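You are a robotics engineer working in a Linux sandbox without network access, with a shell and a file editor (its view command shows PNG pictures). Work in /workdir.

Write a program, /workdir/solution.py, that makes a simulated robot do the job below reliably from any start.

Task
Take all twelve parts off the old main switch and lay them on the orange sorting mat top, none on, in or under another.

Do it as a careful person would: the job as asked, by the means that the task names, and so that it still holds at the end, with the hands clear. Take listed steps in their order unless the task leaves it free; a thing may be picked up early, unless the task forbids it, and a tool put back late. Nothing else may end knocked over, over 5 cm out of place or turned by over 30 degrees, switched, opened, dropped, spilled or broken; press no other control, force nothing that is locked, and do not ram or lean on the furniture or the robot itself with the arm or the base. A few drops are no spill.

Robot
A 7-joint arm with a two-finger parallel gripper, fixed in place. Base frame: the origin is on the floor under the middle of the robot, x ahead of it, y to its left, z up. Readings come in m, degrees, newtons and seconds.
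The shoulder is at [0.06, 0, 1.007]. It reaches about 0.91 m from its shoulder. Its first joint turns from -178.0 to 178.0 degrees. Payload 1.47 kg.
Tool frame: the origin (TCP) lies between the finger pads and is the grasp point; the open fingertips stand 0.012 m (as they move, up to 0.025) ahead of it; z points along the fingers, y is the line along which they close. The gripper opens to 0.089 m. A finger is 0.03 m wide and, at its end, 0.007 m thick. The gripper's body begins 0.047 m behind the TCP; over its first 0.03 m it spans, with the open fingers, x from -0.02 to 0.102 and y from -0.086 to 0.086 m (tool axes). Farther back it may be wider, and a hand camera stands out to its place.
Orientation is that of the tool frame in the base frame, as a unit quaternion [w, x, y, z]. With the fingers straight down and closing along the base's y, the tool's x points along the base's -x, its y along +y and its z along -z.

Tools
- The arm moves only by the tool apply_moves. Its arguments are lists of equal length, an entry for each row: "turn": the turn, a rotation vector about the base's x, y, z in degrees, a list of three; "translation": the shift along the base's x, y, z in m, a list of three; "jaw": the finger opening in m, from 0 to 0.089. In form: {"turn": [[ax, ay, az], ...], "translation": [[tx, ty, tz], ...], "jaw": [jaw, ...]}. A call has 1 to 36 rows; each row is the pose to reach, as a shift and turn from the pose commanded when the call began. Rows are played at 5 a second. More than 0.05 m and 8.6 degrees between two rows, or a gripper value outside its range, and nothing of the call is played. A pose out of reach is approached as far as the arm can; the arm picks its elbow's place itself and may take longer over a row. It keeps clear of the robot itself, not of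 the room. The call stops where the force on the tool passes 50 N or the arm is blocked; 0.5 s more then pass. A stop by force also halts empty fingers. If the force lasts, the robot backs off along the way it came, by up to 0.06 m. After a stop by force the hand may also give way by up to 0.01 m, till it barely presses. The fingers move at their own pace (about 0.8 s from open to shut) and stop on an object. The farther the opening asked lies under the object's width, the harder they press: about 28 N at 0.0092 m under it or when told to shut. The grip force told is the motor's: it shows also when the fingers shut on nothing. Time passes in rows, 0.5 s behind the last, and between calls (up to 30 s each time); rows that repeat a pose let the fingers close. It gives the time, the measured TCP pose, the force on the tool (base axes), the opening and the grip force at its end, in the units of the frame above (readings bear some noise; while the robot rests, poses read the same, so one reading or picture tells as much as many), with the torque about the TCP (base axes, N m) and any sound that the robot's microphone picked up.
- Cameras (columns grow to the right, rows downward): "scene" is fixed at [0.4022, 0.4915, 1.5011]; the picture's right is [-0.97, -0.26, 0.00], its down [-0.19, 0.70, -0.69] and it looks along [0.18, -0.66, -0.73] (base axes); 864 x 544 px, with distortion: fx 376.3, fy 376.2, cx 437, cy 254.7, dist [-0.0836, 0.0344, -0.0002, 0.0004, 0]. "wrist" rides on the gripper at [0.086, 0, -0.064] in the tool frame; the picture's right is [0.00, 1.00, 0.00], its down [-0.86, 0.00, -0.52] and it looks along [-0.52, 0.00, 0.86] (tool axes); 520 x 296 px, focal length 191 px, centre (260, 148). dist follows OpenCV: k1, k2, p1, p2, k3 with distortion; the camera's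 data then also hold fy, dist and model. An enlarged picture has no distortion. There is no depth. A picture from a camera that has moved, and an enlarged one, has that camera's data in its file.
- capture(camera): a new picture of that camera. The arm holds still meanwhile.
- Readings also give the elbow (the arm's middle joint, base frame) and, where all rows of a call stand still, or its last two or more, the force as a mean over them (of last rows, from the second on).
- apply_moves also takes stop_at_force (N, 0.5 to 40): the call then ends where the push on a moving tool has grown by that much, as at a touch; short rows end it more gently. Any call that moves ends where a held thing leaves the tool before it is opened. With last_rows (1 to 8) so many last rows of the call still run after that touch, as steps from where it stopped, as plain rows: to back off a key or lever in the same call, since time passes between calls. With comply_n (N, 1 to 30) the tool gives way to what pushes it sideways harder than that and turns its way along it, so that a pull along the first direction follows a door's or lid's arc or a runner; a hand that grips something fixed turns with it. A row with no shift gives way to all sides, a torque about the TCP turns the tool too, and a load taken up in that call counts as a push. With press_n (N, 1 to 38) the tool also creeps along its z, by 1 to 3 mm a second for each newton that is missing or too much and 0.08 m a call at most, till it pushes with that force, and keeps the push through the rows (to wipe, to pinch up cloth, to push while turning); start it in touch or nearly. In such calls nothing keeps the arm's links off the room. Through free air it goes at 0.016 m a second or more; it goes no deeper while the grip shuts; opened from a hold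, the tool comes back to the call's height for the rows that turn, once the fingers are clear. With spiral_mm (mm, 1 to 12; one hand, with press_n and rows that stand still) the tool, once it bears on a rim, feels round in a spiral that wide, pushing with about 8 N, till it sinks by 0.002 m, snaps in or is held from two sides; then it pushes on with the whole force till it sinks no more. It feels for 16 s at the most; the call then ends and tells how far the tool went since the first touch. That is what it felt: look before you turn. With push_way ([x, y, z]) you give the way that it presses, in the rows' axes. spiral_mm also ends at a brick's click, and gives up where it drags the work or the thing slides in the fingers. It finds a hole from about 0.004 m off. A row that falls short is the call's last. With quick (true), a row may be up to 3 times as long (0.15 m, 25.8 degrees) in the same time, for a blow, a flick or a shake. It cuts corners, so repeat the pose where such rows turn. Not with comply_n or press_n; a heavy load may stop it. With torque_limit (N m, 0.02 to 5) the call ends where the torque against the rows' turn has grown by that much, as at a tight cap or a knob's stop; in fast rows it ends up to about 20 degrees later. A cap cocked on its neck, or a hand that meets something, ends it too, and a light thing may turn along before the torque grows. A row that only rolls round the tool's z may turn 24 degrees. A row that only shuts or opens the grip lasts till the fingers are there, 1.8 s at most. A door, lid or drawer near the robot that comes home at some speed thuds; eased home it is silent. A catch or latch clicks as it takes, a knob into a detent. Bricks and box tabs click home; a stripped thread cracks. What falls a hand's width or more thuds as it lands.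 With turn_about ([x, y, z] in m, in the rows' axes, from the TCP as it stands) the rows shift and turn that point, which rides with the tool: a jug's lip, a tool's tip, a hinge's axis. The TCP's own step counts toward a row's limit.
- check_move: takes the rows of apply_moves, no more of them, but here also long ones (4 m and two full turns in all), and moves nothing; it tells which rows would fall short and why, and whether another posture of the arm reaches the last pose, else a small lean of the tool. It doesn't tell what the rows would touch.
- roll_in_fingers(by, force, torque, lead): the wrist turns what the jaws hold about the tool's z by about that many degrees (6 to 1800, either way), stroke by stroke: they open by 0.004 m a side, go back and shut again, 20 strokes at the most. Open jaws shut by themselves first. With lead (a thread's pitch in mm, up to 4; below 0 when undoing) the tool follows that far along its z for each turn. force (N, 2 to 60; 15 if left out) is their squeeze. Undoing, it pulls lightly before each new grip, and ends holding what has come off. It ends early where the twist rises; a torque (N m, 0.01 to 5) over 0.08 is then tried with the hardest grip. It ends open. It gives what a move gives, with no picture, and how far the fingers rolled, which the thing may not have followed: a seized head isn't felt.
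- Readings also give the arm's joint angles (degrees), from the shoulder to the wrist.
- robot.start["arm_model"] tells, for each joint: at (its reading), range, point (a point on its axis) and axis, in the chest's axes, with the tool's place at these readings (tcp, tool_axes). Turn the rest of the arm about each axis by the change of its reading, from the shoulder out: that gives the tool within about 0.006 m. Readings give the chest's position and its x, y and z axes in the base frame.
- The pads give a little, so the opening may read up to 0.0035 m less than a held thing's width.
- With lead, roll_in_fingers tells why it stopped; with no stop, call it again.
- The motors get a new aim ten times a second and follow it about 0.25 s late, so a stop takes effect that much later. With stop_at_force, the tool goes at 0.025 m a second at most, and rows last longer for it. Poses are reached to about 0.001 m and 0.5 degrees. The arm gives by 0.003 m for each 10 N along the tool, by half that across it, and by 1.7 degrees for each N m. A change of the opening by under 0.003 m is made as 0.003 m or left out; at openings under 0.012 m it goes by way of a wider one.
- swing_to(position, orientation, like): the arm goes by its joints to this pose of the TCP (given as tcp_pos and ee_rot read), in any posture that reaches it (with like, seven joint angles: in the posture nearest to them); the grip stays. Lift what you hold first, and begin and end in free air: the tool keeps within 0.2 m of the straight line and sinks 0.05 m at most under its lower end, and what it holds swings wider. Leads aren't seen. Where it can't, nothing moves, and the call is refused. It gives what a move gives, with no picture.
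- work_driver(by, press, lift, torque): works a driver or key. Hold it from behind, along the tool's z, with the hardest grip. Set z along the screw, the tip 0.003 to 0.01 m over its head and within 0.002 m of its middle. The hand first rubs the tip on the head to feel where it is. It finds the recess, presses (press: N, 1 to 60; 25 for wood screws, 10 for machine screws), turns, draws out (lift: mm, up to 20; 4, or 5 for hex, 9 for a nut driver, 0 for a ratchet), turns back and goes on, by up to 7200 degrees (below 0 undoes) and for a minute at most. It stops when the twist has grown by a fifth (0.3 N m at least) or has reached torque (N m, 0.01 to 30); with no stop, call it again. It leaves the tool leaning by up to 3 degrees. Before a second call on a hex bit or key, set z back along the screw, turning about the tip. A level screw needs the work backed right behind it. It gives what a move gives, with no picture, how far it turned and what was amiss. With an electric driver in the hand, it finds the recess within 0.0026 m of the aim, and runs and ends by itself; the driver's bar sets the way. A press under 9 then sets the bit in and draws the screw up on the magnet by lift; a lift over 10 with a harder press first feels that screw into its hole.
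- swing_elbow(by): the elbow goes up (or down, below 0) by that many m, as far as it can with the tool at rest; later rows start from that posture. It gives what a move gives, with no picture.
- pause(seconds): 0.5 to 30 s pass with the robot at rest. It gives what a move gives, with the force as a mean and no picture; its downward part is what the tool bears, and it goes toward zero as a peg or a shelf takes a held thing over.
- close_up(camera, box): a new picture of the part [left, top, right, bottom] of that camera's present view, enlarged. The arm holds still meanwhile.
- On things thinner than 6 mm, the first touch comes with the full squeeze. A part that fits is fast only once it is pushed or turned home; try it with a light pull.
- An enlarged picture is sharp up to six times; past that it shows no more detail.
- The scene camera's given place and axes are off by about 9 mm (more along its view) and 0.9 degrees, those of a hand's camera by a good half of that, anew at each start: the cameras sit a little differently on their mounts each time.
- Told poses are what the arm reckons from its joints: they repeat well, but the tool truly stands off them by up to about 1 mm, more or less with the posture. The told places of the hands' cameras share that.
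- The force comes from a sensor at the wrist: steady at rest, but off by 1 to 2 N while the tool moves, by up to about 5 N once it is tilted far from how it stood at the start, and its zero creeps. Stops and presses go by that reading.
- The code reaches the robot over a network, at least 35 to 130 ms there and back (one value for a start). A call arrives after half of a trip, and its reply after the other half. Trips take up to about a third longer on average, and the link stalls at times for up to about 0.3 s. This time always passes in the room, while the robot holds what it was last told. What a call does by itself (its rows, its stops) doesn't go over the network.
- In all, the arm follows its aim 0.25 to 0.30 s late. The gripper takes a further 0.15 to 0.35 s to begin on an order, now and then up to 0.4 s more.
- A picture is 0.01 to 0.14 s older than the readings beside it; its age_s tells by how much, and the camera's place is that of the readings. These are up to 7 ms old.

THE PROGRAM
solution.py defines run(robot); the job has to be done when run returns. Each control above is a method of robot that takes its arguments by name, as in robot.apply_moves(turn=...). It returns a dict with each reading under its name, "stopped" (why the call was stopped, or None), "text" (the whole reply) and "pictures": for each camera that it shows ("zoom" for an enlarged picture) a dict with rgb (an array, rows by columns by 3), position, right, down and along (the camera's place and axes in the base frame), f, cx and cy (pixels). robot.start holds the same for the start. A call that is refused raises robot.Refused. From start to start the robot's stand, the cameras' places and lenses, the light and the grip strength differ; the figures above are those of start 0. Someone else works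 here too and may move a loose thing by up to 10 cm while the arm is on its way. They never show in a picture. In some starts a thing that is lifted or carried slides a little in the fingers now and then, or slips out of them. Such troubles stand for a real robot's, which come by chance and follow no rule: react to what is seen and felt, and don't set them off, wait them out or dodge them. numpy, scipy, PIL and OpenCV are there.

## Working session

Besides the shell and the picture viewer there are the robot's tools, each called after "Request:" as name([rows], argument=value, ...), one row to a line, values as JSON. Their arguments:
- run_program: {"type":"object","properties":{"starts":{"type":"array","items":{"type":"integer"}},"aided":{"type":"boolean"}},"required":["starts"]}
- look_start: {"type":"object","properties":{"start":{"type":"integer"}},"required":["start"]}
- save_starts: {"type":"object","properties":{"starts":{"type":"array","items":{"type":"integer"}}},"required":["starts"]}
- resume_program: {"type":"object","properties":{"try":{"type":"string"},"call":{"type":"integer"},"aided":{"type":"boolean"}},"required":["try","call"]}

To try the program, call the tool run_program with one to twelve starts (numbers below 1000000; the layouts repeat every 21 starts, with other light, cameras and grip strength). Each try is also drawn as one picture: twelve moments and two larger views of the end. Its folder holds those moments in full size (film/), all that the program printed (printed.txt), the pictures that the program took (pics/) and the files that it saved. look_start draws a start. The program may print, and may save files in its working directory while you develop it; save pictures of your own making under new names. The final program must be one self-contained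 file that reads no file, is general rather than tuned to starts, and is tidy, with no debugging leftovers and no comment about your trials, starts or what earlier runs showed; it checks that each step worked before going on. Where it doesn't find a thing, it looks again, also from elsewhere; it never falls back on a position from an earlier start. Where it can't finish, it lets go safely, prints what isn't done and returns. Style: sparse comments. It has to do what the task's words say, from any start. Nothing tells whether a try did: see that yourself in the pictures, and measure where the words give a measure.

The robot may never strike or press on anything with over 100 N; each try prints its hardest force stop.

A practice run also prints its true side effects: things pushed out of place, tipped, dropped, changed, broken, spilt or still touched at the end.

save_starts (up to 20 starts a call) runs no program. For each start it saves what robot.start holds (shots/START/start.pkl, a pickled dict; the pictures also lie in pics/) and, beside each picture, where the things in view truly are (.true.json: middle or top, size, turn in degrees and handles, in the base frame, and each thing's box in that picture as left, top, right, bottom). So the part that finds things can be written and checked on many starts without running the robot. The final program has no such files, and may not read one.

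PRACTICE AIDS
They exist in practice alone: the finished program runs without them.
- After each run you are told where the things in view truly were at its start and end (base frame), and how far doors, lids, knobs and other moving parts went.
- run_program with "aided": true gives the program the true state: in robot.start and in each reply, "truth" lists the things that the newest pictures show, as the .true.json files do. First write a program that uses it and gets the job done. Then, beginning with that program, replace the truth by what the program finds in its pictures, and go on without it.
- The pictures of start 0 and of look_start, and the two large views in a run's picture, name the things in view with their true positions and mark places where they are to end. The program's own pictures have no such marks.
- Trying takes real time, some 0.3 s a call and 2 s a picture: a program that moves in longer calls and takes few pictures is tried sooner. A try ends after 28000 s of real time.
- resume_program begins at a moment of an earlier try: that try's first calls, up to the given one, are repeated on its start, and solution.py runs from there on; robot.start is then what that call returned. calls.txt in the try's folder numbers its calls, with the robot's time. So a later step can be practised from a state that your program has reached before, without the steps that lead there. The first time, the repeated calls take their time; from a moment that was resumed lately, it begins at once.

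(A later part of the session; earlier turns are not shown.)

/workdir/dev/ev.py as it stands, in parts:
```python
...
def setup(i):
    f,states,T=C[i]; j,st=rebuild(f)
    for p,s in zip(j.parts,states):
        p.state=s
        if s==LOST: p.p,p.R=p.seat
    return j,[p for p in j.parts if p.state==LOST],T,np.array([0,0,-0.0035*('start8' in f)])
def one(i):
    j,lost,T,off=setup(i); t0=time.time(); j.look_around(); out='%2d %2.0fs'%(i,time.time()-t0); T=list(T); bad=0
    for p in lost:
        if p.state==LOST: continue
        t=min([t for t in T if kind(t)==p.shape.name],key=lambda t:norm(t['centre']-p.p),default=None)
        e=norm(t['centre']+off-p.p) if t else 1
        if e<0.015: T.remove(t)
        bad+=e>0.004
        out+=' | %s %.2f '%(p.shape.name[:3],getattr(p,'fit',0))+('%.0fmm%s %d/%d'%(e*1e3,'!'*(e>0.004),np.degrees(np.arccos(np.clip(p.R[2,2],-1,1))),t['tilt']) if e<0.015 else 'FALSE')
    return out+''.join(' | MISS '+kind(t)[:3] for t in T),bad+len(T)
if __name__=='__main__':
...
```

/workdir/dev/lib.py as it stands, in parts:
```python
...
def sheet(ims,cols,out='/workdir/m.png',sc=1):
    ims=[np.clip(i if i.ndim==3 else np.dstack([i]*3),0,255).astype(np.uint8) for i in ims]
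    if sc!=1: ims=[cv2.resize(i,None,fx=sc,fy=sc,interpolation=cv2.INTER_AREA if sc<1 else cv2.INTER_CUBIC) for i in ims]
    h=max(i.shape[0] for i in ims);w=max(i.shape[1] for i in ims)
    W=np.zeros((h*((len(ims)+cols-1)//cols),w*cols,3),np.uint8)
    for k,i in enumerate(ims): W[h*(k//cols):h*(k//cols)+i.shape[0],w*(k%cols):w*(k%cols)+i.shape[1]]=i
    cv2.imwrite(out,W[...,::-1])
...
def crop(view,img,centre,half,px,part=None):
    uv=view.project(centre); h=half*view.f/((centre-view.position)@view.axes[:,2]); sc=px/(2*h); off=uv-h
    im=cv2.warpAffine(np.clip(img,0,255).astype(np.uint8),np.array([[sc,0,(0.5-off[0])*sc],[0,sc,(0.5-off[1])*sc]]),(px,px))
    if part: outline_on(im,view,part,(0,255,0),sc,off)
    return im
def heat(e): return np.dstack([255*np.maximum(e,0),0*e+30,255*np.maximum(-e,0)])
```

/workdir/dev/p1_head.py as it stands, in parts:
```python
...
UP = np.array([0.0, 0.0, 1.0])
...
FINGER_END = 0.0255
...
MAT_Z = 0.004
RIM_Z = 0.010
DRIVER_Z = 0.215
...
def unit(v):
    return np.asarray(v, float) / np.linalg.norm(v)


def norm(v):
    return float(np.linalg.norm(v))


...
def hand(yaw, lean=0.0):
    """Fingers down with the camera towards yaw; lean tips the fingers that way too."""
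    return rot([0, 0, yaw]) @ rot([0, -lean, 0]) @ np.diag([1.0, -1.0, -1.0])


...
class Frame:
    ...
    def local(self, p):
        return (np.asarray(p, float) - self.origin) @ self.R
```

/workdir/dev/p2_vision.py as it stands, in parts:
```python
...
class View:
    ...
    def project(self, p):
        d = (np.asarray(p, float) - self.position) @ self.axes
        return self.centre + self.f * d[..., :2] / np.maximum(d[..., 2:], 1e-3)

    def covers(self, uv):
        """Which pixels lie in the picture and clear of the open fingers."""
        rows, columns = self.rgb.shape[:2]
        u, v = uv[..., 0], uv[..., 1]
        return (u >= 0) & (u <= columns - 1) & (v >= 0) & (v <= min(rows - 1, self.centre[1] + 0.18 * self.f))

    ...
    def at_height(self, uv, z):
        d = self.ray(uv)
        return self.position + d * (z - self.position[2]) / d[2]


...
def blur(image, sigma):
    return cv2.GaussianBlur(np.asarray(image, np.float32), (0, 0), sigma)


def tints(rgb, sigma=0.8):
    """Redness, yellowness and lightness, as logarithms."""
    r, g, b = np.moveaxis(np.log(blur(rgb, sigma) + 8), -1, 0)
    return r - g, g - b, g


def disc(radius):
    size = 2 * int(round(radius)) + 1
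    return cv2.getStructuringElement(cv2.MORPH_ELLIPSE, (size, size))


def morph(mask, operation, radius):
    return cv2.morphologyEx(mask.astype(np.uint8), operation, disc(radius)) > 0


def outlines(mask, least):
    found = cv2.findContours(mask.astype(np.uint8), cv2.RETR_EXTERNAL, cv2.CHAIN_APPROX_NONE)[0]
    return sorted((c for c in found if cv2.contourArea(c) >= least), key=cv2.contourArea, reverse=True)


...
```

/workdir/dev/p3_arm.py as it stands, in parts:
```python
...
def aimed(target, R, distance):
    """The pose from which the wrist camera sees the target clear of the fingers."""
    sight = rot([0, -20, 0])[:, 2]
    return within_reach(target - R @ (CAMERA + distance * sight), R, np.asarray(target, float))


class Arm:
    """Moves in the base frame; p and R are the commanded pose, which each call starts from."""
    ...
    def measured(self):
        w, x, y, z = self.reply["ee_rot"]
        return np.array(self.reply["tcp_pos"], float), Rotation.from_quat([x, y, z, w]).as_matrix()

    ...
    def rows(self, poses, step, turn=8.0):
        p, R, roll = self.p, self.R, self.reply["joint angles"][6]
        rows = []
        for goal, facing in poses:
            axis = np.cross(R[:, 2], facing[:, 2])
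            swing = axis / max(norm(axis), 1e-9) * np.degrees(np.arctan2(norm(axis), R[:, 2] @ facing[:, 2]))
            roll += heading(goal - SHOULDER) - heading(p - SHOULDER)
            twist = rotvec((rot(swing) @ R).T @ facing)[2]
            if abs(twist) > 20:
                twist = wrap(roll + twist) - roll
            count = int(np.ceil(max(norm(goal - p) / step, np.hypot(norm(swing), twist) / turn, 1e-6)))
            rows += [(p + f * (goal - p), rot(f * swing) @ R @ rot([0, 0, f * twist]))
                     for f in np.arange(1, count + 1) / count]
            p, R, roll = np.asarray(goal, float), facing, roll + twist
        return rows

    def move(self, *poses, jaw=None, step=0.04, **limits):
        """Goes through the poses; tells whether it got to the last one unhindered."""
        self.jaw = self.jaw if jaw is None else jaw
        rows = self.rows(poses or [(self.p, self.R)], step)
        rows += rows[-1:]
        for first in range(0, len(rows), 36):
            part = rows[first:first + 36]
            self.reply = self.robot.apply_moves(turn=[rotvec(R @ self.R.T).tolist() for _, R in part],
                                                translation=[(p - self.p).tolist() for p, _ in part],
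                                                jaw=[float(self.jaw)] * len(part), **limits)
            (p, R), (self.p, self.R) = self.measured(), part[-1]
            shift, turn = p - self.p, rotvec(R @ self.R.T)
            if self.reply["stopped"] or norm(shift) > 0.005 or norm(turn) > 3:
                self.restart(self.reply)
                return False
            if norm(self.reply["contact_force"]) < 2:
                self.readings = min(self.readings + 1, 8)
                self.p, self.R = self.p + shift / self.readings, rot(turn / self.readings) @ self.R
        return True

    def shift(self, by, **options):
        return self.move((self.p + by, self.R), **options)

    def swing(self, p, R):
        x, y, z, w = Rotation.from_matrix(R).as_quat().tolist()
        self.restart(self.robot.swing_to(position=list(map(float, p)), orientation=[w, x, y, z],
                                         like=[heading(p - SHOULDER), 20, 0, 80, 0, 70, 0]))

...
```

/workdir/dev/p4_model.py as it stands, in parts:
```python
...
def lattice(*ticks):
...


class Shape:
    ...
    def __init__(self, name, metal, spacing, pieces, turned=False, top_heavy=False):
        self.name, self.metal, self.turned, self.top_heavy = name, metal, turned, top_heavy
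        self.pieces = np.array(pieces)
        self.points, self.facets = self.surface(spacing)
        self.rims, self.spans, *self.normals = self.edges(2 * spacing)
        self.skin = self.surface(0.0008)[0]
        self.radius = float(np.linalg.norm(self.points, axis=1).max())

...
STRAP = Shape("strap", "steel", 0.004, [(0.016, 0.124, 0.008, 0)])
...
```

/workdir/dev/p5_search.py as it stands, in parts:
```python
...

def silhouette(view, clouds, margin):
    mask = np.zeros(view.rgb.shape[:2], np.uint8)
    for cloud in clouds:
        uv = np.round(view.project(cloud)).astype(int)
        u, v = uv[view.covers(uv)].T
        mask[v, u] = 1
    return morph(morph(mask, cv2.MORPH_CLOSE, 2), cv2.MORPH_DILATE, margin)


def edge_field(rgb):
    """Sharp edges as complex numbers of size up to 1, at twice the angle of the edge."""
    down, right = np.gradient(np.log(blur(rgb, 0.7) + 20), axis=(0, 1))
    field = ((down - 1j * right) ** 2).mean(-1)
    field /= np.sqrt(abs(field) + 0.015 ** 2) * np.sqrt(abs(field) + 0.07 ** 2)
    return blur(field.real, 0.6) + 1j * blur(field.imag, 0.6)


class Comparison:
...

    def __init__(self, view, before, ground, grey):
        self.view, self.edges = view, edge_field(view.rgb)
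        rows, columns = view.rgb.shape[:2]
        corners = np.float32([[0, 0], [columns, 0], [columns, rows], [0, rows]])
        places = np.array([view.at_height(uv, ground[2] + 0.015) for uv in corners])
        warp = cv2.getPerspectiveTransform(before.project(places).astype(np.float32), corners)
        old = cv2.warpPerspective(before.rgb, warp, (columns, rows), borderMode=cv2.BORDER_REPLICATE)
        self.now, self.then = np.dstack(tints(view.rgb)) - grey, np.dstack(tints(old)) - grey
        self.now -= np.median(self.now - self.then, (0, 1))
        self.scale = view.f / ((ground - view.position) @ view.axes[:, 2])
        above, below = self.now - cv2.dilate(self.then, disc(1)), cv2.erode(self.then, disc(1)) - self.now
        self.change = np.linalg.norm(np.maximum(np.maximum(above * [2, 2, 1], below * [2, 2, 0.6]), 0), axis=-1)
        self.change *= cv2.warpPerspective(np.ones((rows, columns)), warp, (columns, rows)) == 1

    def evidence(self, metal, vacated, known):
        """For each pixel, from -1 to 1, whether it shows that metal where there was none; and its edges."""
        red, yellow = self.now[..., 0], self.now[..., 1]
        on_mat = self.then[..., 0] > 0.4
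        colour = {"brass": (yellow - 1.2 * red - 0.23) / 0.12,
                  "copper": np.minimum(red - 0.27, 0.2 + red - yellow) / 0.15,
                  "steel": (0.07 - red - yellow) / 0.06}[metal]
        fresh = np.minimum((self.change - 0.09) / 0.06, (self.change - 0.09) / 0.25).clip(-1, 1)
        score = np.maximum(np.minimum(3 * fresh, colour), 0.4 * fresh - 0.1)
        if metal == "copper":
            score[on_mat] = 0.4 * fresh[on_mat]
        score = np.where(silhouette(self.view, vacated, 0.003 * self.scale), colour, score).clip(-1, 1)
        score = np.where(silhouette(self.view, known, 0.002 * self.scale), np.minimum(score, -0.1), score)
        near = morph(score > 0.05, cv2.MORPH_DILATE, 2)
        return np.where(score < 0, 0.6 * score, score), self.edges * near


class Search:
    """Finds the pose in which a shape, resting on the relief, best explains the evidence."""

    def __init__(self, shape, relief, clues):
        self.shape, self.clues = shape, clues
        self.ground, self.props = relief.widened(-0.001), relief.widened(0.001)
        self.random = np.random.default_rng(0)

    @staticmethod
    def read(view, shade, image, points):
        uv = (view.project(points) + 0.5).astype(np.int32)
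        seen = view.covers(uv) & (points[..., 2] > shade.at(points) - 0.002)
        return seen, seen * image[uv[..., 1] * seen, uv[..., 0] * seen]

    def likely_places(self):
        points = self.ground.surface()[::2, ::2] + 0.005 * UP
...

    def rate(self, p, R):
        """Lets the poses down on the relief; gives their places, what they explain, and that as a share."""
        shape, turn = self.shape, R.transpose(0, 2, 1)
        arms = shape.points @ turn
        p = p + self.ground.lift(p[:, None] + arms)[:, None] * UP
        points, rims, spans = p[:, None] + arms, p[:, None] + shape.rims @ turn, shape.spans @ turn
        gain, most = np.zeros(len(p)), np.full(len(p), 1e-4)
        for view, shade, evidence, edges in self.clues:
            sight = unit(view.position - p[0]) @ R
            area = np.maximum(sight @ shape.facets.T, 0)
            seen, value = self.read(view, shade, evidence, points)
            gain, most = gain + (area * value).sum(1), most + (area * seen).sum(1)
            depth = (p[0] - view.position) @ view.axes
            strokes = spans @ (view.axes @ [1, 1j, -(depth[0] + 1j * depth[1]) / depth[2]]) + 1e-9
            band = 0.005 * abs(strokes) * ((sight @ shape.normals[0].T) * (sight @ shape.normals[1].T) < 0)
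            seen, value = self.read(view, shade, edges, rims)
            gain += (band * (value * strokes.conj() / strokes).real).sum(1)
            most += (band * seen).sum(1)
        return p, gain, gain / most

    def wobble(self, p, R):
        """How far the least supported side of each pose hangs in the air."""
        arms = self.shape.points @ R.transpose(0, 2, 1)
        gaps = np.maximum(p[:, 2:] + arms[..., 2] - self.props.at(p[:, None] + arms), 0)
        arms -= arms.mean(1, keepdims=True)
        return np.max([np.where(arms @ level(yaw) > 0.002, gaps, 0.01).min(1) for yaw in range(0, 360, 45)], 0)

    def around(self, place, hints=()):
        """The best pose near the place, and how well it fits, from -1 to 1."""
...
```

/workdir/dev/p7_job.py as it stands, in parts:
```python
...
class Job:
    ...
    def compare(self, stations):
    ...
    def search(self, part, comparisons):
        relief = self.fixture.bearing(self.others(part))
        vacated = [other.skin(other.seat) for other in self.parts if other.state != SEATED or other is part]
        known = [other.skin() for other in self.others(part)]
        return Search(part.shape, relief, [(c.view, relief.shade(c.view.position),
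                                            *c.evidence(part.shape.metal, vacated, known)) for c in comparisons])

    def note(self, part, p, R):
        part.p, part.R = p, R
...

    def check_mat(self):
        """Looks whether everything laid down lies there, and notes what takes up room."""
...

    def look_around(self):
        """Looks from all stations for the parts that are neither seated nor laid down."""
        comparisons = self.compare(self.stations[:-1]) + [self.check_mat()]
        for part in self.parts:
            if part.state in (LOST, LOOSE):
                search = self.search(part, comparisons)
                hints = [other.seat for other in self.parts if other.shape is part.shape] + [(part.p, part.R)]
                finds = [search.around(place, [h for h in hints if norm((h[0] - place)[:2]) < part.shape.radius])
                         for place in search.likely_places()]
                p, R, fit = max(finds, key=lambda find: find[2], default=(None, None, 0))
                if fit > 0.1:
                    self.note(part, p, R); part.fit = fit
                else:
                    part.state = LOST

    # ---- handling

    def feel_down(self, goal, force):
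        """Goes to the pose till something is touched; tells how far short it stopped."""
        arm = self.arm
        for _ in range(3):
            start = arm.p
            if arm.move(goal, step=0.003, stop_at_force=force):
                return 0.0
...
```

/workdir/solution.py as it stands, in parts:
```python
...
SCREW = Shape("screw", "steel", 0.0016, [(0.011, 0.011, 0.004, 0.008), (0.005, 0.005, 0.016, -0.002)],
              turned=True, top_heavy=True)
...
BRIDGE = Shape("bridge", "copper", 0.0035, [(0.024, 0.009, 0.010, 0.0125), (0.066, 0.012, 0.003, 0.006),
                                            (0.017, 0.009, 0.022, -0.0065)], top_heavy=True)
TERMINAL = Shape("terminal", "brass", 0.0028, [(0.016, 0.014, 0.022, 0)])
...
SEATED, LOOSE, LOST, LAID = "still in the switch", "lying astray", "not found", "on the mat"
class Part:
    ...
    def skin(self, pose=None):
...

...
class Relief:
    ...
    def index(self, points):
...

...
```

```bash
cd /workdir && cat dev/p1_head.py dev/p2_vision.py dev/p3_arm.py > solution.py && cat >> solution.py <<'E'

def run(robot):
    np.set_printoptions(precision=4, suppress=True)
    a = Arm(robot); S = np.array([0.63, -0.05, 0.75])
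    a.shift(0.05 * UP); a.swing(S + [0, -0.1, 0.2], hand(0))
    def touch(start, by, R, f=1.5):
        a.move((start, R), jaw=0.0); ok = a.move((start + by, R), step=0.0015, stop_at_force=f); p = a.measured()[0]; F = a.reply['contact_force']
        a.move((start, R), step=0.01); return p + np.array(F) * [0.00015, 0.00015, 0.0003] * 0, ok
    for yaw in (0, 90, -90):
        R = hand(yaw); a.move((S + [0, -0.1, 0.13], R), jaw=0.0); out = []
        for d in (2, 5, 7, 9, 12, 16, 20, 25, 29):
            p, ok = touch(S + [0, -0.062 - 0.024, 0.064 + FINGER_END - d / 1e3], np.array([0, 0.021, 0]), R)
            out.append((d, round(float(S[1] - 0.062 - p[1]) * 1e3, 1), int(ok)))
        print(yaw, out); a.shift(0.05 * UP)
    R = hand(0); a.move((S + [0, -0.1, 0.13], R))
    def probe(name, start, by):
        a.move((np.r_[a.p[:2], 0.86], R), (np.r_[(S + start)[:2], 0.86], R))
        p, ok = touch(S + start + FINGER_END * UP, np.array(by), R); print(name, p - S - FINGER_END * UP, ok)
    probe('strap top', [0, 0, 0.072], [0, 0, -0.015])
    probe('bench', [0.085, -0.102, 0.012], [0, 0, -0.018])
    probe('bench gap', [0, -0.102, 0.012], [0, 0, -0.018])
    probe('card', [0.1, 0.1, 0.012], [0, 0, -0.018])
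    probe('plate top', [0, -0.085, 0.016], [0, 0, -0.018])
    probe('plate side', [0, -0.102, 0.002], [0, 0.018, 0])
    probe('plate x', [0.085, 0, 0.002], [-0.02, 0, 0])
    probe('rim out', [0, -0.102, 0.002], [0, -0.022, 0])
    probe('rim top', [0, -0.123, 0.018], [0, 0, -0.018])
    probe('rim in', [0, -0.145, 0.0055], [0, 0.022, 0])
    probe('mat', [0, -0.2, 0.015], [0, 0, -0.018])
    probe('clamp top', [0.04, -0.078, 0.045], [0, 0, -0.04])
    probe('clamp side', [0.03, -0.095, 0.012], [0, 0.03, 0])
    probe('corner', [0.06, -0.085, 0.03], [0, 0, -0.03])
    a.move((np.r_[a.p[:2], 0.9], R))
    for k in range(4):
        a.move((S + [0, -0.3, 0.3], hand(-90, 12)), (S + [-0.1, -0.3, 0.15], hand(60, 12)), (S + [0, 0, 0.15], hand(0, 0)))
        print(a.reply['joint angles'], a.reply['elbow'])
    for by in (0.3, 0.3, -0.05, 0.1):
        try:
            o = robot.swing_elbow(by=by); print(by, o['t'], o['tcp_pos'], o['joint angles'], o['elbow'], o['stopped'], o['text'][:150].replace('\n', ' '))
        except robot.Refused as e: print('refused', e)
E
```

```text
(no output)
```

Request:
run_program(starts=[1], aided=true)

```text
start 1: the program ran to its end; ended at 286 s after 159 calls; force stops 0; side effects: none; picture: runs/015_start1/film.png
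truly, at the start (base frame, m): orange sorting mat top top [0.615, -0.335, 0.754], turned -90.0 degrees; steel strap middle [0.63, -0.05, 0.81], turned -90.0 degrees; brass terminal middle [0.603, -0.02, 0.781], turned -90.0 degrees; brass terminal middle [0.603, -0.05, 0.781], turned -90.0 degrees; brass terminal middle [0.603, -0.08, 0.781], turned -90.0 degrees; brass terminal middle [0.657, -0.02, 0.781], turned -90.0 degrees; brass terminal middle [0.657, -0.05, 0.781], turned -90.0 degrees; brass terminal middle [0.657, -0.08, 0.781], turned -90.0 degrees; copper bridge middle [0.63, -0.02, 0.788], turned -90.0 degrees; copper bridge middle [0.63, -0.05, 0.788], turned -90.0 degrees; copper bridge middle [0.63, -0.08, 0.788], turned -90.0 degrees; strap screw middle [0.63, 0.003, 0.808], turned -90.0 degrees; strap screw middle [0.63, -0.103, 0.808], turned -90.0 degrees; yellow cross screwdriver middle [0.633, 0.126, 0.862], turned -109.0 degrees; casing middle [0.762, 0.49, 0.759], turned -95.0 degrees
truly, at the end (base frame, m): orange sorting mat top top [0.615, -0.335, 0.754], turned -90.0 degrees; steel strap middle [0.63, -0.05, 0.81], turned -90.0 degrees; brass terminal middle [0.603, -0.02, 0.781], turned -90.0 degrees; brass terminal middle [0.603, -0.05, 0.781], turned -90.0 degrees; brass terminal middle [0.603, -0.08, 0.781], turned -90.0 degrees; brass terminal middle [0.657, -0.02, 0.781], turned -90.0 degrees; brass terminal middle [0.657, -0.05, 0.781], turned -90.0 degrees; brass terminal middle [0.657, -0.08, 0.781], turned -90.0 degrees; copper bridge middle [0.63, -0.02, 0.788], turned -90.0 degrees; copper bridge middle [0.63, -0.05, 0.788], turned -90.0 degrees; copper bridge middle [0.63, -0.08, 0.788], turned -90.0 degrees; strap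 screw middle [0.63, 0.003, 0.808], turned -90.0 degrees; strap screw middle [0.63, -0.103, 0.808], turned -90.0 degrees; yellow cross screwdriver middle [0.633, 0.126, 0.862], turned -109.0 degrees; wire brush middle [0.92, -0.25, 0.77], turned -20.0 degrees
0 [(2, 3.7, 0), (5, 6.5, 0), (7, 9.2, 0), (9, 9.5, 0), (12, 13.2, 0), (16, 13.3, 0), (20, 13.1, 0), (25, 13.4, 0), (29, 13.4, 0)]
90 [(2, 15.1, 0), (5, 15.3, 0), (7, 15.1, 0), (9, 14.9, 0), (12, 15.2, 0), (16, 15.1, 0), (20, 15.1, 0), (25, 15.2, 0), (29, 15.1, 0)]
-90 [(2, 15.1, 0), (5, 15.1, 0), (7, 15.1, 0), (9, 14.9, 0), (12, 15.3, 0), (16, 15.2, 0), (20, 15.2, 0), (25, 15.2, 0), (29, 15.3, 0)]
strap top [-0.0002  0.0001  0.0628] False
bench [ 0.0852 -0.1021 -0.0012] False
bench gap [-0.0003 -0.1018  0.008 ] False
card [ 0.0997  0.1002 -0.0011] False
plate top [ 0.0009 -0.0857  0.0119] False
plate side [ 0.0002 -0.1025  0.0073] False
plate x [ 0.0746 -0.0002  0.0025] False
rim out [ 0.001  -0.1024  0.0069] False
rim top [ 0.0001 -0.1224  0.0078] False
rim in [ 0.0005 -0.1314  0.0066] False
mat [-0.0002 -0.2001  0.0029] False
clamp top [ 0.0399 -0.0779  0.0331] False
clamp side [ 0.0301 -0.0902  0.0117] False
corner [ 0.0604 -0.0849  0.0068] False
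[-7.9, 23.1, 3.3, 97.9, -1.6, 59.0, -4.2] [0.222, -0.0191, 1.256]
[-10.2, 23.0, 6.0, 98.1, -2.8, 58.8, -3.2] [0.2211, -0.0231, 1.2559]
[-13.7, 23.2, 10.1, 98.0, -4.5, 59.1, -2.1] [0.2211, -0.0301, 1.2559]
[-16.5, 23.5, 13.4, 97.9, -6.1, 59.4, -1.0] [0.2201, -0.035, 1.2551]
0.3 281.5 [0.6297, -0.0508, 0.9002] [-16.5, 23.5, 13.4, 97.8, -6.1, 59.4, -1.0] [0.2201, -0.035, 1.2551] None t: 281.5 tcp_pos: [0.6297, -0.0508, 0.9002] ee_rot: [-0.001, 1.0, -0.001, -0.001] contact_force: [0.1, -0.2, -0.1] torque: [0.02, 0.02, -0.01] gripper
0.3 282.5 [0.6296, -0.0508, 0.9002] [-16.5, 23.5, 13.4, 97.8, -6.1, 59.4, -1.0] [0.2201, -0.035, 1.2551] None t: 282.5 tcp_pos: [0.6296, -0.0508, 0.9002] ee_rot: [-0.001, 1.0, -0.001, -0.001] contact_force: [0.1, -0.2, -0.2] torque: [0.01, 0.02, 0.0] gripper_w
-0.05 284.1 [0.6294, -0.0508, 0.9004] [-56.3, 43.6, 67.9, 95.5, -42.5, 70.8, 21.3] [0.221, -0.1529, 1.2049] None t: 284.1 tcp_pos: [0.6294, -0.0508, 0.9004] ee_rot: [0.0, 1.0, -0.001, 0.0] contact_force: [0.3, 0.4, -0.3] torque: [-0.06, 0.04, 0.0] gripper_width: 
0.1 285.6 [0.6295, -0.0508, 0.9001] [-33.6, 26.8, 34.0, 97.4, -16.7, 61.0, 5.8] [0.2189, -0.0699, 1.249] None t: 285.6 tcp_pos: [0.6295, -0.0508, 0.9001] ee_rot: [-0.001, 1.0, -0.001, -0.001] contact_force: [0.2, -0.1, 0.0] torque: [0.02, 0.03, 0.0] gripper_wi
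```

```bash
cd /workdir && cat dev/p1_head.py dev/p2_vision.py dev/p3_arm.py > solution.py && cat >> solution.py <<'E'

def run(robot):
    np.set_printoptions(precision=4, suppress=True)
    a = Arm(robot); S = np.array([0.63, -0.05, 0.75])
    a.shift(0.05 * UP); a.swing(S + [0, -0.1, 0.2], hand(0))
    def touch(start, by, R, f=1.5, jaw=0.0):
        a.move((start, R), jaw=jaw); ok = a.move((start + by, R), step=0.0015, stop_at_force=f); p = a.measured()[0]; F = a.reply['contact_force']
        a.move((start, R), step=0.01); return p, (ok, F)
    for yaw, jaw in ((0, 0), (0, 0.025), (90, 0), (-90, 0)):
        R = hand(yaw); a.move((S + [0, -0.15, 0.13], R), jaw=0.0); out = []
        for d in (34, 39, 43, 47, 50, 52, 54) if yaw == 0 else (39, 47, 54):
            p, ok = touch(S + [0, -0.062 - 0.065, 0.064 + FINGER_END - d / 1e3], np.array([0, 0.052, 0]), R, jaw=jaw)
            out.append((d, round(float(S[1] - 0.062 - p[1] - jaw / 2) * 1e3, 1), int(ok[0])))
        print(yaw, jaw, out); a.shift(0.07 * UP)
    R = hand(0); a.move((S + [0, -0.1, 0.13], R))
    def probe(name, start, by, jaw=0.0):
        a.move((np.r_[a.p[:2], 0.86], R), (np.r_[(S + start)[:2], 0.86], R))
        p, ok = touch(S + start + FINGER_END * UP, np.array(by), R, jaw=jaw); print(name, p - S - FINGER_END * UP, ok)
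    for jaw in (0, 0.01, 0.02, 0.03, 0.04):
        probe('bench %s' % jaw, [0.1, -0.2 + 0.15, 0.008], [0, 0, -0.016], jaw)
    probe('rim out', [0.085, -0.102, 0.005], [0, -0.022, 0])
    probe('rim in', [0.085, -0.145, 0.005], [0, 0.022, 0])
    probe('rim in x', [0.085, -0.2, 0.005], [0.03, 0, 0])
    probe('rim out x', [0.15, -0.2, 0.005], [-0.03, 0, 0])
    probe('plate y', [0.06, -0.102, 0.004], [0, 0.02, 0])
    a.move((np.r_[a.p[:2], 0.9], R))
    for k in range(5):
        a.move((S + [0, -0.3, 0.3], hand(-90, 12)), (S + [-0.1, -0.3, 0.15], hand(60, 12)), (S + [0, 0, 0.15], hand(0, 0)))
    a.move(aimed(S + [-0.015, -0.285, 0], hand(0, 16), 0.42))
    print(a.reply['t'], a.p, a.reply['joint angles'], a.reply['elbow'])
    a.swing(a.p, a.R); print(a.reply['t'], a.p, a.reply['joint angles'], a.reply['elbow'])
E
```

```text
(no output)
```

Request:
run_program(starts=[1], aided=true)

```text
start 1: the program ran to its end; ended at 337 s after 124 calls; force stops 0; side effects: none; picture: runs/016_start1/film.png
truly, at the start (base frame, m): orange sorting mat top top [0.615, -0.335, 0.754], turned -90.0 degrees; steel strap middle [0.63, -0.05, 0.81], turned -90.0 degrees; brass terminal middle [0.603, -0.02, 0.781], turned -90.0 degrees; brass terminal middle [0.603, -0.05, 0.781], turned -90.0 degrees; brass terminal middle [0.603, -0.08, 0.781], turned -90.0 degrees; brass terminal middle [0.657, -0.02, 0.781], turned -90.0 degrees; brass terminal middle [0.657, -0.05, 0.781], turned -90.0 degrees; brass terminal middle [0.657, -0.08, 0.781], turned -90.0 degrees; copper bridge middle [0.63, -0.02, 0.788], turned -90.0 degrees; copper bridge middle [0.63, -0.05, 0.788], turned -90.0 degrees; copper bridge middle [0.63, -0.08, 0.788], turned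 -90.0 degrees; strap screw middle [0.63, 0.003, 0.808], turned -90.0 degrees; strap screw middle [0.63, -0.103, 0.808], turned -90.0 degrees; yellow cross screwdriver middle [0.633, 0.126, 0.862], turned -109.0 degrees; casing middle [0.762, 0.49, 0.759], turned -95.0 degrees
truly, at the end (base frame, m): orange sorting mat top top [0.615, -0.335, 0.754], turned -90.0 degrees; steel strap middle [0.63, -0.05, 0.81], turned -90.0 degrees; brass terminal middle [0.603, -0.02, 0.781], turned -90.0 degrees; brass terminal middle [0.603, -0.05, 0.781], turned -90.0 degrees; brass terminal middle [0.603, -0.08, 0.781], turned -90.0 degrees; brass terminal middle [0.657, -0.02, 0.781], turned -90.0 degrees; brass terminal middle [0.657, -0.05, 0.781], turned -90.0 degrees; brass terminal middle [0.657, -0.08, 0.781], turned -90.0 degrees; copper bridge middle [0.63, -0.02, 0.788], turned -90.0 degrees; copper bridge middle [0.63, -0.05, 0.788], turned -90.0 degrees; copper bridge middle [0.63, -0.08, 0.788], turned -90.0 degrees; strap screw middle [0.63, 0.003, 0.808], turned -90.0 degrees; strap screw middle [0.63, -0.103, 0.808], turned -90.0 degrees
0 0 [(34, 13.3, 1), (39, 13.2, 0), (43, 14.9, 0), (47, 18.7, 0), (50, 21.8, 0), (52, 23.0, 0), (54, 27.7, 0)]
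0 0.025 [(34, 14.2, 0), (39, 14.3, 0), (43, 16.1, 0), (47, 20.6, 0), (50, 23.0, 0), (52, 25.1, 0), (54, 28.9, 0)]
90 0 [(39, 15.0, 0), (47, 15.3, 0), (54, 15.1, 0)]
-90 0 [(39, 15.5, 0), (47, 16.0, 0), (54, 15.3, 0)]
bench 0 [ 0.1002 -0.0498 -0.0011] (False, [0.0, -0.1, 0.1])
bench 0.01 [ 0.0995 -0.0506 -0.0002] (False, [0.2, -0.2, 0.1])
bench 0.02 [ 0.0997 -0.0496 -0.0001] (False, [0.6, 0.0, 0.4])
bench 0.03 [ 0.1004 -0.0498 -0.0005] (False, [-0.2, -0.1, 0.3])
bench 0.04 [ 0.1    -0.0501 -0.0013] (False, [0.1, -0.1, 0.2])
rim out [ 0.0851 -0.1137  0.0049] (False, [0.2, 0.5, -0.5])
rim in [ 0.0851 -0.1316  0.0051] (False, [-0.1, -0.5, 0.0])
rim in x [ 0.1045 -0.1998  0.0045] (False, [0.2, -0.3, -0.4])
rim out x [ 0.1075 -0.1992  0.0512] (False, [0.0, 0.1, -0.2])
plate y [ 0.0599 -0.0917  0.003 ] (False, [0.2, -0.6, -0.3])
336.1 [ 0.5792 -0.335   1.0837] [-43.1, 17.7, 8.6, 79.7, 7.1, 69.8, -36.8] [0.1669, -0.0891, 1.2698]
337.1 [ 0.5793 -0.3345  1.0839] [-50.0, 18.2, 17.3, 79.7, 3.9, 69.7, -35.0] [0.162, -0.0959, 1.2701]
```

```bash
cd /workdir && python3 - <<'E'
import re
def sub(f,a,b):
    s=open(f).read(); assert s.count(a)==1,(f,a,s.count(a)); open(f,'w').write(s.replace(a,b))
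def between(f,a,b,new):
    s=open(f).read(); i=s.index(a); k=s.index(b,i); open(f,'w').write(s[:i]+new+s[k:])
open('dev/ed.py','w').write('''def sub(f,a,b):
    f='/workdir/dev/'+f; s=open(f).read(); assert s.count(a)==1,(f,a,s.count(a)); open(f,'w').write(s.replace(a,b))
def between(f,a,b,new):
    f='/workdir/dev/'+f; s=open(f).read(); i=s.index(a); k=s.index(b,i) if b else len(s); open(f,'w').write(s[:i]+new+s[k:])
''')
sub('dev/p1_head.py','RIM_Z = 0.010','RIM_Z = 0.009')
between('dev/p5_search.py','    def evidence(','class Search','''    def evidence(self, metal, vacated, known):
        """For each pixel, from -1 to 1, whether it shows that metal where there was none; and its edges."""
        red, yellow = self.now[..., 0], self.now[..., 1]
        colours = {"brass": (yellow - 1.2 * red - 0.23) / 0.12,
                   "copper": np.minimum(red - 0.27, 0.2 + red - yellow) / 0.15,
                   "steel": (0.07 - red - yellow) / 0.06}
        colour = colours.pop(metal)
        foreign = np.max([value for name, value in colours.items() if name != "copper"], 0).clip(0, 1)
        fresh = np.minimum((self.change - 0.09) / 0.06, (self.change - 0.09) / 0.25).clip(-1, 1)
        anything = 0.4 * fresh - 0.1 - 0.6 * foreign * (fresh > 0)
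        if metal == "copper":
            colour = np.where(self.then[..., 0] > 0.4, -0.1, colour)
            anything += 0.1 * (self.then[..., 0] > 0.4)
        others = self.distance([part.skin() for part in known])
        alike = self.distance([part.skin() for part in known if part.shape.metal == metal])
        score = np.maximum(np.minimum(3 * fresh, colour), np.minimum(anything, 40 * others - 0.2))
        score = np.where(self.distance(vacated) < 0.003, colour, score)
        score = np.where(alike < 0.0025, np.minimum(score, -0.1), score).clip(-1, 1)
        near = morph(score > 0.05, cv2.MORPH_DILATE, 2)
        return np.where(score < 0, 0.6 * score, score), self.edges * near

    def distance(self, clouds):
        """For each pixel, how far on the bench it seems to lie from the clouds."""
        mask = np.zeros(self.change.shape, np.uint8)
        for cloud in clouds:
            uv = np.round(self.view.project(cloud)).astype(int)
            u, v = uv[self.view.covers(uv)].T
            mask[v, u] = 1
        return distance_to(morph(mask, cv2.MORPH_CLOSE, 2)) / self.scale


''')
between('dev/p5_search.py','def silhouette','def edge_field','')
sub('dev/p2_vision.py','def outlines(','''def distance_to(mask):
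    return cv2.distanceTransform((~mask).astype(np.uint8), cv2.DIST_L2, 5).clip(0, 1e4)


def outlines(''')
between('dev/p5_search.py','        gain, most = np.zeros','    def wobble','''        gain, most = np.zeros(len(p)), np.full(len(p), 1e-4)
        for view, shade, evidence, edges in self.clues:
            sight, depth = unit(view.position - p[0]) @ R, (p[0] - view.position) @ view.axes
            detail = 0.001 * view.f / depth[2]
            area = detail * np.maximum(sight @ shape.facets.T, 0)
            seen, value = self.read(view, shade, evidence, points)
            gain, most = gain + (area * value).sum(1), most + (area * seen).sum(1)
            strokes = spans @ (view.axes @ [1, 1j, -(depth[0] + 1j * depth[1]) / depth[2]]) + 1e-9
            band = 0.005 * detail * abs(strokes) * ((sight @ shape.normals[0].T) * (sight @ shape.normals[1].T) < 0)
            seen, value = self.read(view, shade, edges, rims)
            gain += (band * (value * strokes.conj() / strokes).real).sum(1)
            most += (band * seen).sum(1)
        return p, gain, gain / most

''')
sub('dev/p7_job.py','''        known = [other.skin() for other in self.others(part)]
''','''        known = self.others(part)
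''')
between('dev/p7_job.py','    def look_around','    # ---- handling','''    def best_find(self, part, comparisons):
        search = self.search(part, comparisons)
        hints = [other.seat for other in self.parts if other.shape is part.shape] + [(part.p, part.R)]
        finds = [search.around(place, [hint for hint in hints if norm((hint[0] - place)[:2]) < part.shape.radius])
                 for place in search.likely_places()]
        return max(finds, key=lambda find: find[2], default=(part.p, part.R, 0.0))

    def look_around(self):
        """Looks from all stations for the parts that are neither seated nor laid down, the clearest first."""
        comparisons = self.compare(self.stations[:-1]) + [self.check_mat()]
        missing = [part for part in self.parts if part.state in (LOST, LOOSE)]
        for part in missing:
            part.state = LOST
        while missing:
            part, p, R, fit = max(((part, *self.best_find(part, comparisons)) for part in missing),
                                  key=lambda find: find[3])
            if fit < 0.1:
                break
            self.note(part, p, R); part.fit = fit
            missing.remove(part)
        self.cs = comparisons

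''')
s=open('dev/ev.py').read()
s=s.replace("    return out+''.join(","""    if os.environ.get('PH') and not T and not bad:
        out+='  phantoms '+' '.join('%s %.2f'%(sh.name[:3],j.best_find(Part(sh,np.zeros(3),np.eye(3)),j.cs)[2]) for sh in (SCREW,BRIDGE,TERMINAL))
    return out+''.join(""")
open('dev/ev.py','w').write(s)
E
cp dev/sol_v1.py solution.py; export OMP_NUM_THREADS=1 OPENBLAS_NUM_THREADS=1; time PH=1 python3 dev/ev.py 0 1 5 9 13 15 17 19 21 22 23 31 32 35 42 45
```

```text
 0  5s | MISS scr
 1 37s | scr 0.23 1mm 79/79 | bri 0.36 1mm 0/0  phantoms scr 0.14 bri 0.10 ter 0.00
 5 44s | scr 0.23 1mm 77/79 | ter 0.62 1mm 177/0  phantoms scr 0.08 bri 0.09 ter 0.01
 9 44s | scr 0.24 1mm 78/79 | ter 0.70 1mm 90/90  phantoms scr 0.09 bri 0.08 ter 0.01
13 14s | bri 0.28 1mm 2/0  phantoms scr 0.26 bri 0.14 ter 0.02
15 20s | bri 0.49 1mm 27/27  phantoms scr 0.26 bri 0.23 ter 0.14
17 15s | scr 0.41 2mm 78/79  phantoms scr 0.13 bri 0.00 ter 0.00
19 37s | scr 0.32 2mm 80/79 | bri 0.34 1mm 85/87  phantoms scr 0.20 bri 0.02 ter 0.18
21 32s | scr 0.34 2mm 80/79 | MISS bri
22 67s | scr 0.34 2mm 78/79 | str 0.68 2mm 180/0 | MISS bri
23 69s | scr 0.32 3mm 79/79 | ter 0.58 1mm 5/0 | MISS bri
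31 36s | ter 0.74 1mm 90/90 | MISS bri
32 18s | scr 0.45 1mm 1/0  phantoms scr 0.24 bri 0.00 ter 0.00
35 16s | bri 0.52 1mm 66/67  phantoms scr 0.13 bri 0.13 ter 0.09
42 18s | scr 0.33 4mm 76/79  phantoms scr 0.21 bri 0.23 ter 0.26
45 12s | ter 0.39 2mm 5/0  phantoms scr 0.16 bri 0.26 ter 0.20
bad 5
real	7m10.917s
user	13m34.998s
sys	0m25.564s
```

```bash
cd /workdir && cat > dev/ph.py <<'E'
# ph.py case:kind ...  best phantom (or with :t the true find)
from ev import *
def f(a):
    i,k,*n=a.split(':'); j,lost,T,off=setup(int(i)); sh=[s for s in (SCREW,STRAP,BRIDGE,TERMINAL) if s.name.startswith(k)][0]
    if n: j.cs=j.compare(j.stations); part=[p for p in lost if p.shape is sh][0]
    else: j.look_around(); part=Part(sh,np.zeros(3),np.eye(3))
    part.p,part.R,fit=j.best_find(part,j.cs); s=j.search(part,j.cs); c=part.p; h=sh.radius+0.015
    cl=[x for x in s.clues if x[0].covers(x[0].project(c))]; cl.sort(key=lambda x:-x[0].f/norm(x[0].position-c)); cl=cl[:5]
    px=120; z=[np.zeros((px,px,3))]*(5-len(cl))
    return '%s %s %.2f n=%d'%(a,j.switch.local(c),fit,len(cl)),[crop(x[0],x[0].rgb,c,h,px,part) for x in cl]+z+[crop(x[0],heat(x[2])+abs(x[3])[...,None]*[0,200,0],c,h,px) for x in cl]+z
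r=Pool(2).map(f,sys.argv[1:],1); print('\n'.join(x[0] for x in r)); sheet(sum([x[1] for x in r],[]),10)
E
export OMP_NUM_THREADS=1 OPENBLAS_NUM_THREADS=1; python3 dev/ph.py 13:scr 32:scr 19:scr 15:bri 42:ter 45:bri 9:scr:t
```

```text
13:scr [0.0029 0.0474 0.0589] 0.26 n=5
32:scr [-0.2271 -0.0371  0.0111] 0.24 n=1
19:scr [-0.1858 -0.4854  0.0044] 0.20 n=1
15:bri [ 0.1119 -0.3844  0.0135] 0.23 n=1
42:ter [ 0.1286 -0.3833  0.014 ] 0.26 n=1
45:bri [ 0.1111 -0.3544  0.0138] 0.26 n=4
9:scr:t [-0.0082 -0.0199  0.0344] 0.24 n=5
```

View /workdir/m.png

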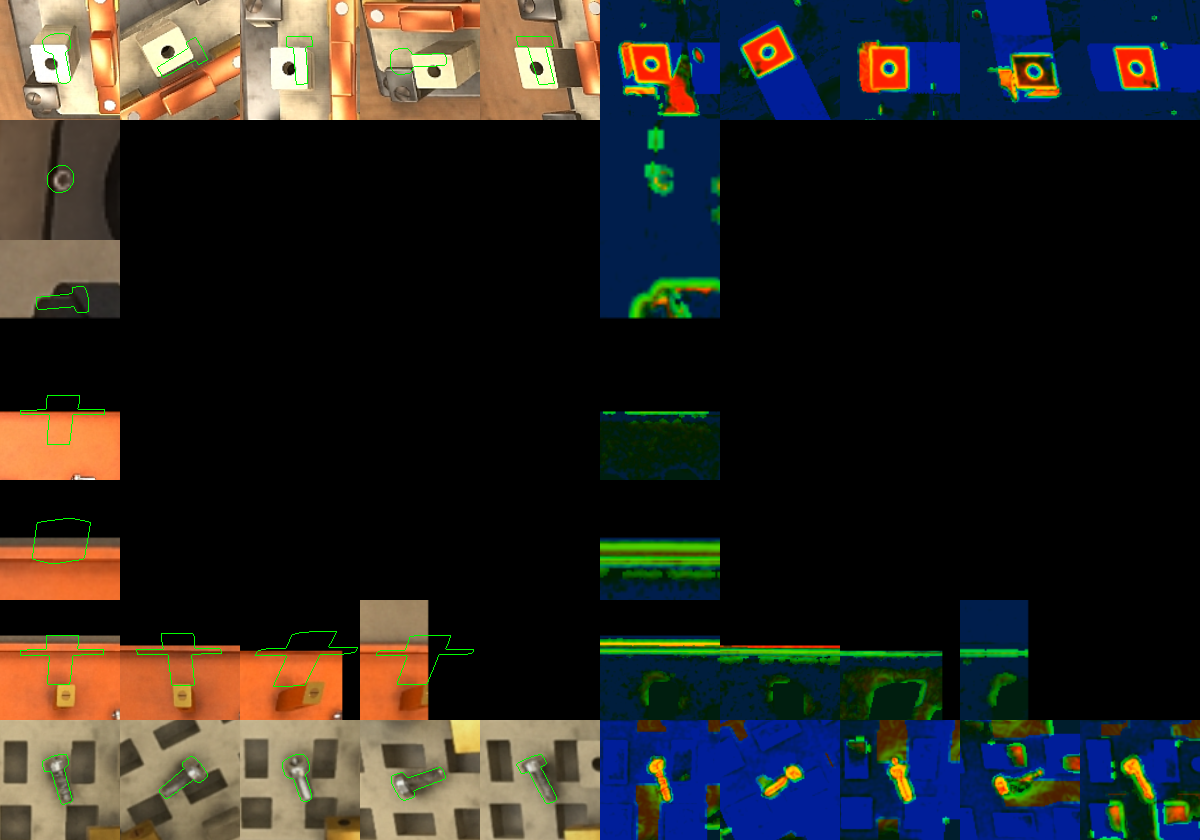

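```bash
cd /workdir && python3 - <<'E'
import sys; sys.path.insert(0,'dev')
from ed import *
between('p5_search.py','    def __init__(self, view, before','    def evidence(','''    def __init__(self, view, before, ground, grey):
        self.view, self.scale = view, view.f / ((ground - view.position) @ view.axes[:, 2])
        self.now = np.dstack(tints(view.rgb)) - grey
        old, _ = self.redrawn(before, ground[2] + 0.015)
        window = cv2.createHanningWindow(view.rgb.shape[1::-1], cv2.CV_32F)
        shift = cv2.phaseCorrelate(tints(old)[2], tints(view.rgb)[2], window)[0]
        if norm(shift) < 0.005 * self.scale:
            view.centre = view.centre + shift
        old, shared = self.redrawn(before, ground[2] + 0.015)
        self.then = np.dstack(tints(old)) - grey
        self.now -= np.median(self.now - self.then, (0, 1))
        above, below = self.now - cv2.dilate(self.then, disc(1)), cv2.erode(self.then, disc(1)) - self.now
        self.change = shared * np.linalg.norm(np.maximum(above * [2, 2, 1], below * [2, 2, 0.6]).clip(0), axis=-1)
        self.edges = edge_field(view.rgb, 0.6)
        stale = 1.5 * (edge_field(old, 1.2) * self.edges.conj()).real / (abs(self.edges) ** 2 + 1e-6)
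        self.new_edges = self.edges * (1 - stale.clip(0, 1))

    def redrawn(self, before, z):
        """The earlier picture as this view would show it, and where it has any."""
        size = self.view.rgb.shape[1::-1]
        corners = np.float32(lattice([0, size[0]], [0, size[1]]))
        places = np.array([self.view.at_height(uv, z) for uv in corners])
        warp = cv2.getPerspectiveTransform(before.project(places).astype(np.float32), corners)
        return (cv2.warpPerspective(before.rgb, warp, size, borderMode=cv2.BORDER_REPLICATE),
                cv2.warpPerspective(np.ones(size[::-1]), warp, size) > 0.999)

''')
sub('p5_search.py','''        score = np.where(self.distance(vacated) < 0.003, colour, score)
''','''        bared, glare = self.distance(vacated) < 0.003, self.view.rgb.max(-1) > 248
        score = np.where(bared, np.where(glare, 0, colour), score)
''')
sub('p5_search.py','self.edges * near','np.where(bared, self.edges, self.new_edges) * near')
sub('p5_search.py','def edge_field(rgb):','def edge_field(rgb, sigma):')
sub('p5_search.py','blur(field.real, 0.6) + 1j * blur(field.imag, 0.6)','blur(field.real, sigma) + 1j * blur(field.imag, sigma)')
sub('p5_search.py','np.full(len(p), 1e-4)','np.full(len(p), 0.035 * len(self.clues) * shape.area)')
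sub('p4_model.py','''        self.radius = float''','''        self.area = float(np.linalg.norm(self.facets, axis=1).sum())
        self.radius = float''')
E
export OMP_NUM_THREADS=1 OPENBLAS_NUM_THREADS=1; time PH=1 python3 dev/ev.py 1 5 9 13 15 17 19 21 23 31 32 35 42 45
```

```text
 1 40s | scr 0.21 1mm 79/79 | bri 0.30 1mm 0/0  phantoms scr 0.07 bri 0.02 ter 0.00
 5 47s | scr 0.22 1mm 78/79 | ter 0.54 1mm 178/0  phantoms scr 0.09 bri 0.02 ter 0.01
 9 46s | scr 0.23 1mm 79/79 | ter 0.63 1mm 90/90  phantoms scr 0.09 bri 0.02 ter 0.01
13 14s | bri 0.26 1mm 1/0  phantoms scr 0.12 bri 0.11 ter 0.02
15 20s | bri 0.43 1mm 28/27  phantoms scr 0.28 bri 0.20 ter 0.12
17 18s | scr 0.38 2mm 78/79  phantoms scr 0.04 bri 0.00 ter 0.00
19 37s | scr 0.30 2mm 79/79 | bri 0.29 1mm 85/87  phantoms scr 0.12 bri 0.00 ter 0.06
21 37s | scr 0.32 2mm 80/79 | MISS bri
23 74s | scr 0.29 3mm 80/79 | ter 0.50 1mm 4/0 | MISS bri
31 36s | ter 0.64 1mm 90/90 | MISS bri
32 17s | scr 0.39 2mm 0/0  phantoms scr 0.05 bri 0.00 ter 0.00
35 15s | bri 0.48 1mm 68/67  phantoms scr 0.07 bri 0.07 ter 0.01
42 17s | scr 0.33 3mm 80/79  phantoms scr 0.14 bri 0.15 ter 0.07
45 12s | ter 0.35 2mm 178/0  phantoms scr 0.08 bri 0.07 ter 0.05
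bad 3
real	6m58.862s
user	12m58.151s
sys	0m22.882s
```

```bash
cd /workdir && export OMP_NUM_THREADS=1 OPENBLAS_NUM_THREADS=1; python3 dev/ph.py 15:scr 15:bri 42:bri 21:bri:t 13:bri:t
```

```text
15:scr [ 0.0482 -0.2425  0.0088] 0.28 n=5
15:bri [ 0.0382 -0.2777  0.0127] 0.20 n=5
42:bri [ 0.1206 -0.3743  0.0291] 0.15 n=1
21:bri:t [-0.0253 -0.2049  0.0219] 0.07 n=5
13:bri:t [-0.0002 -0.03    0.0385] 0.26 n=5
```

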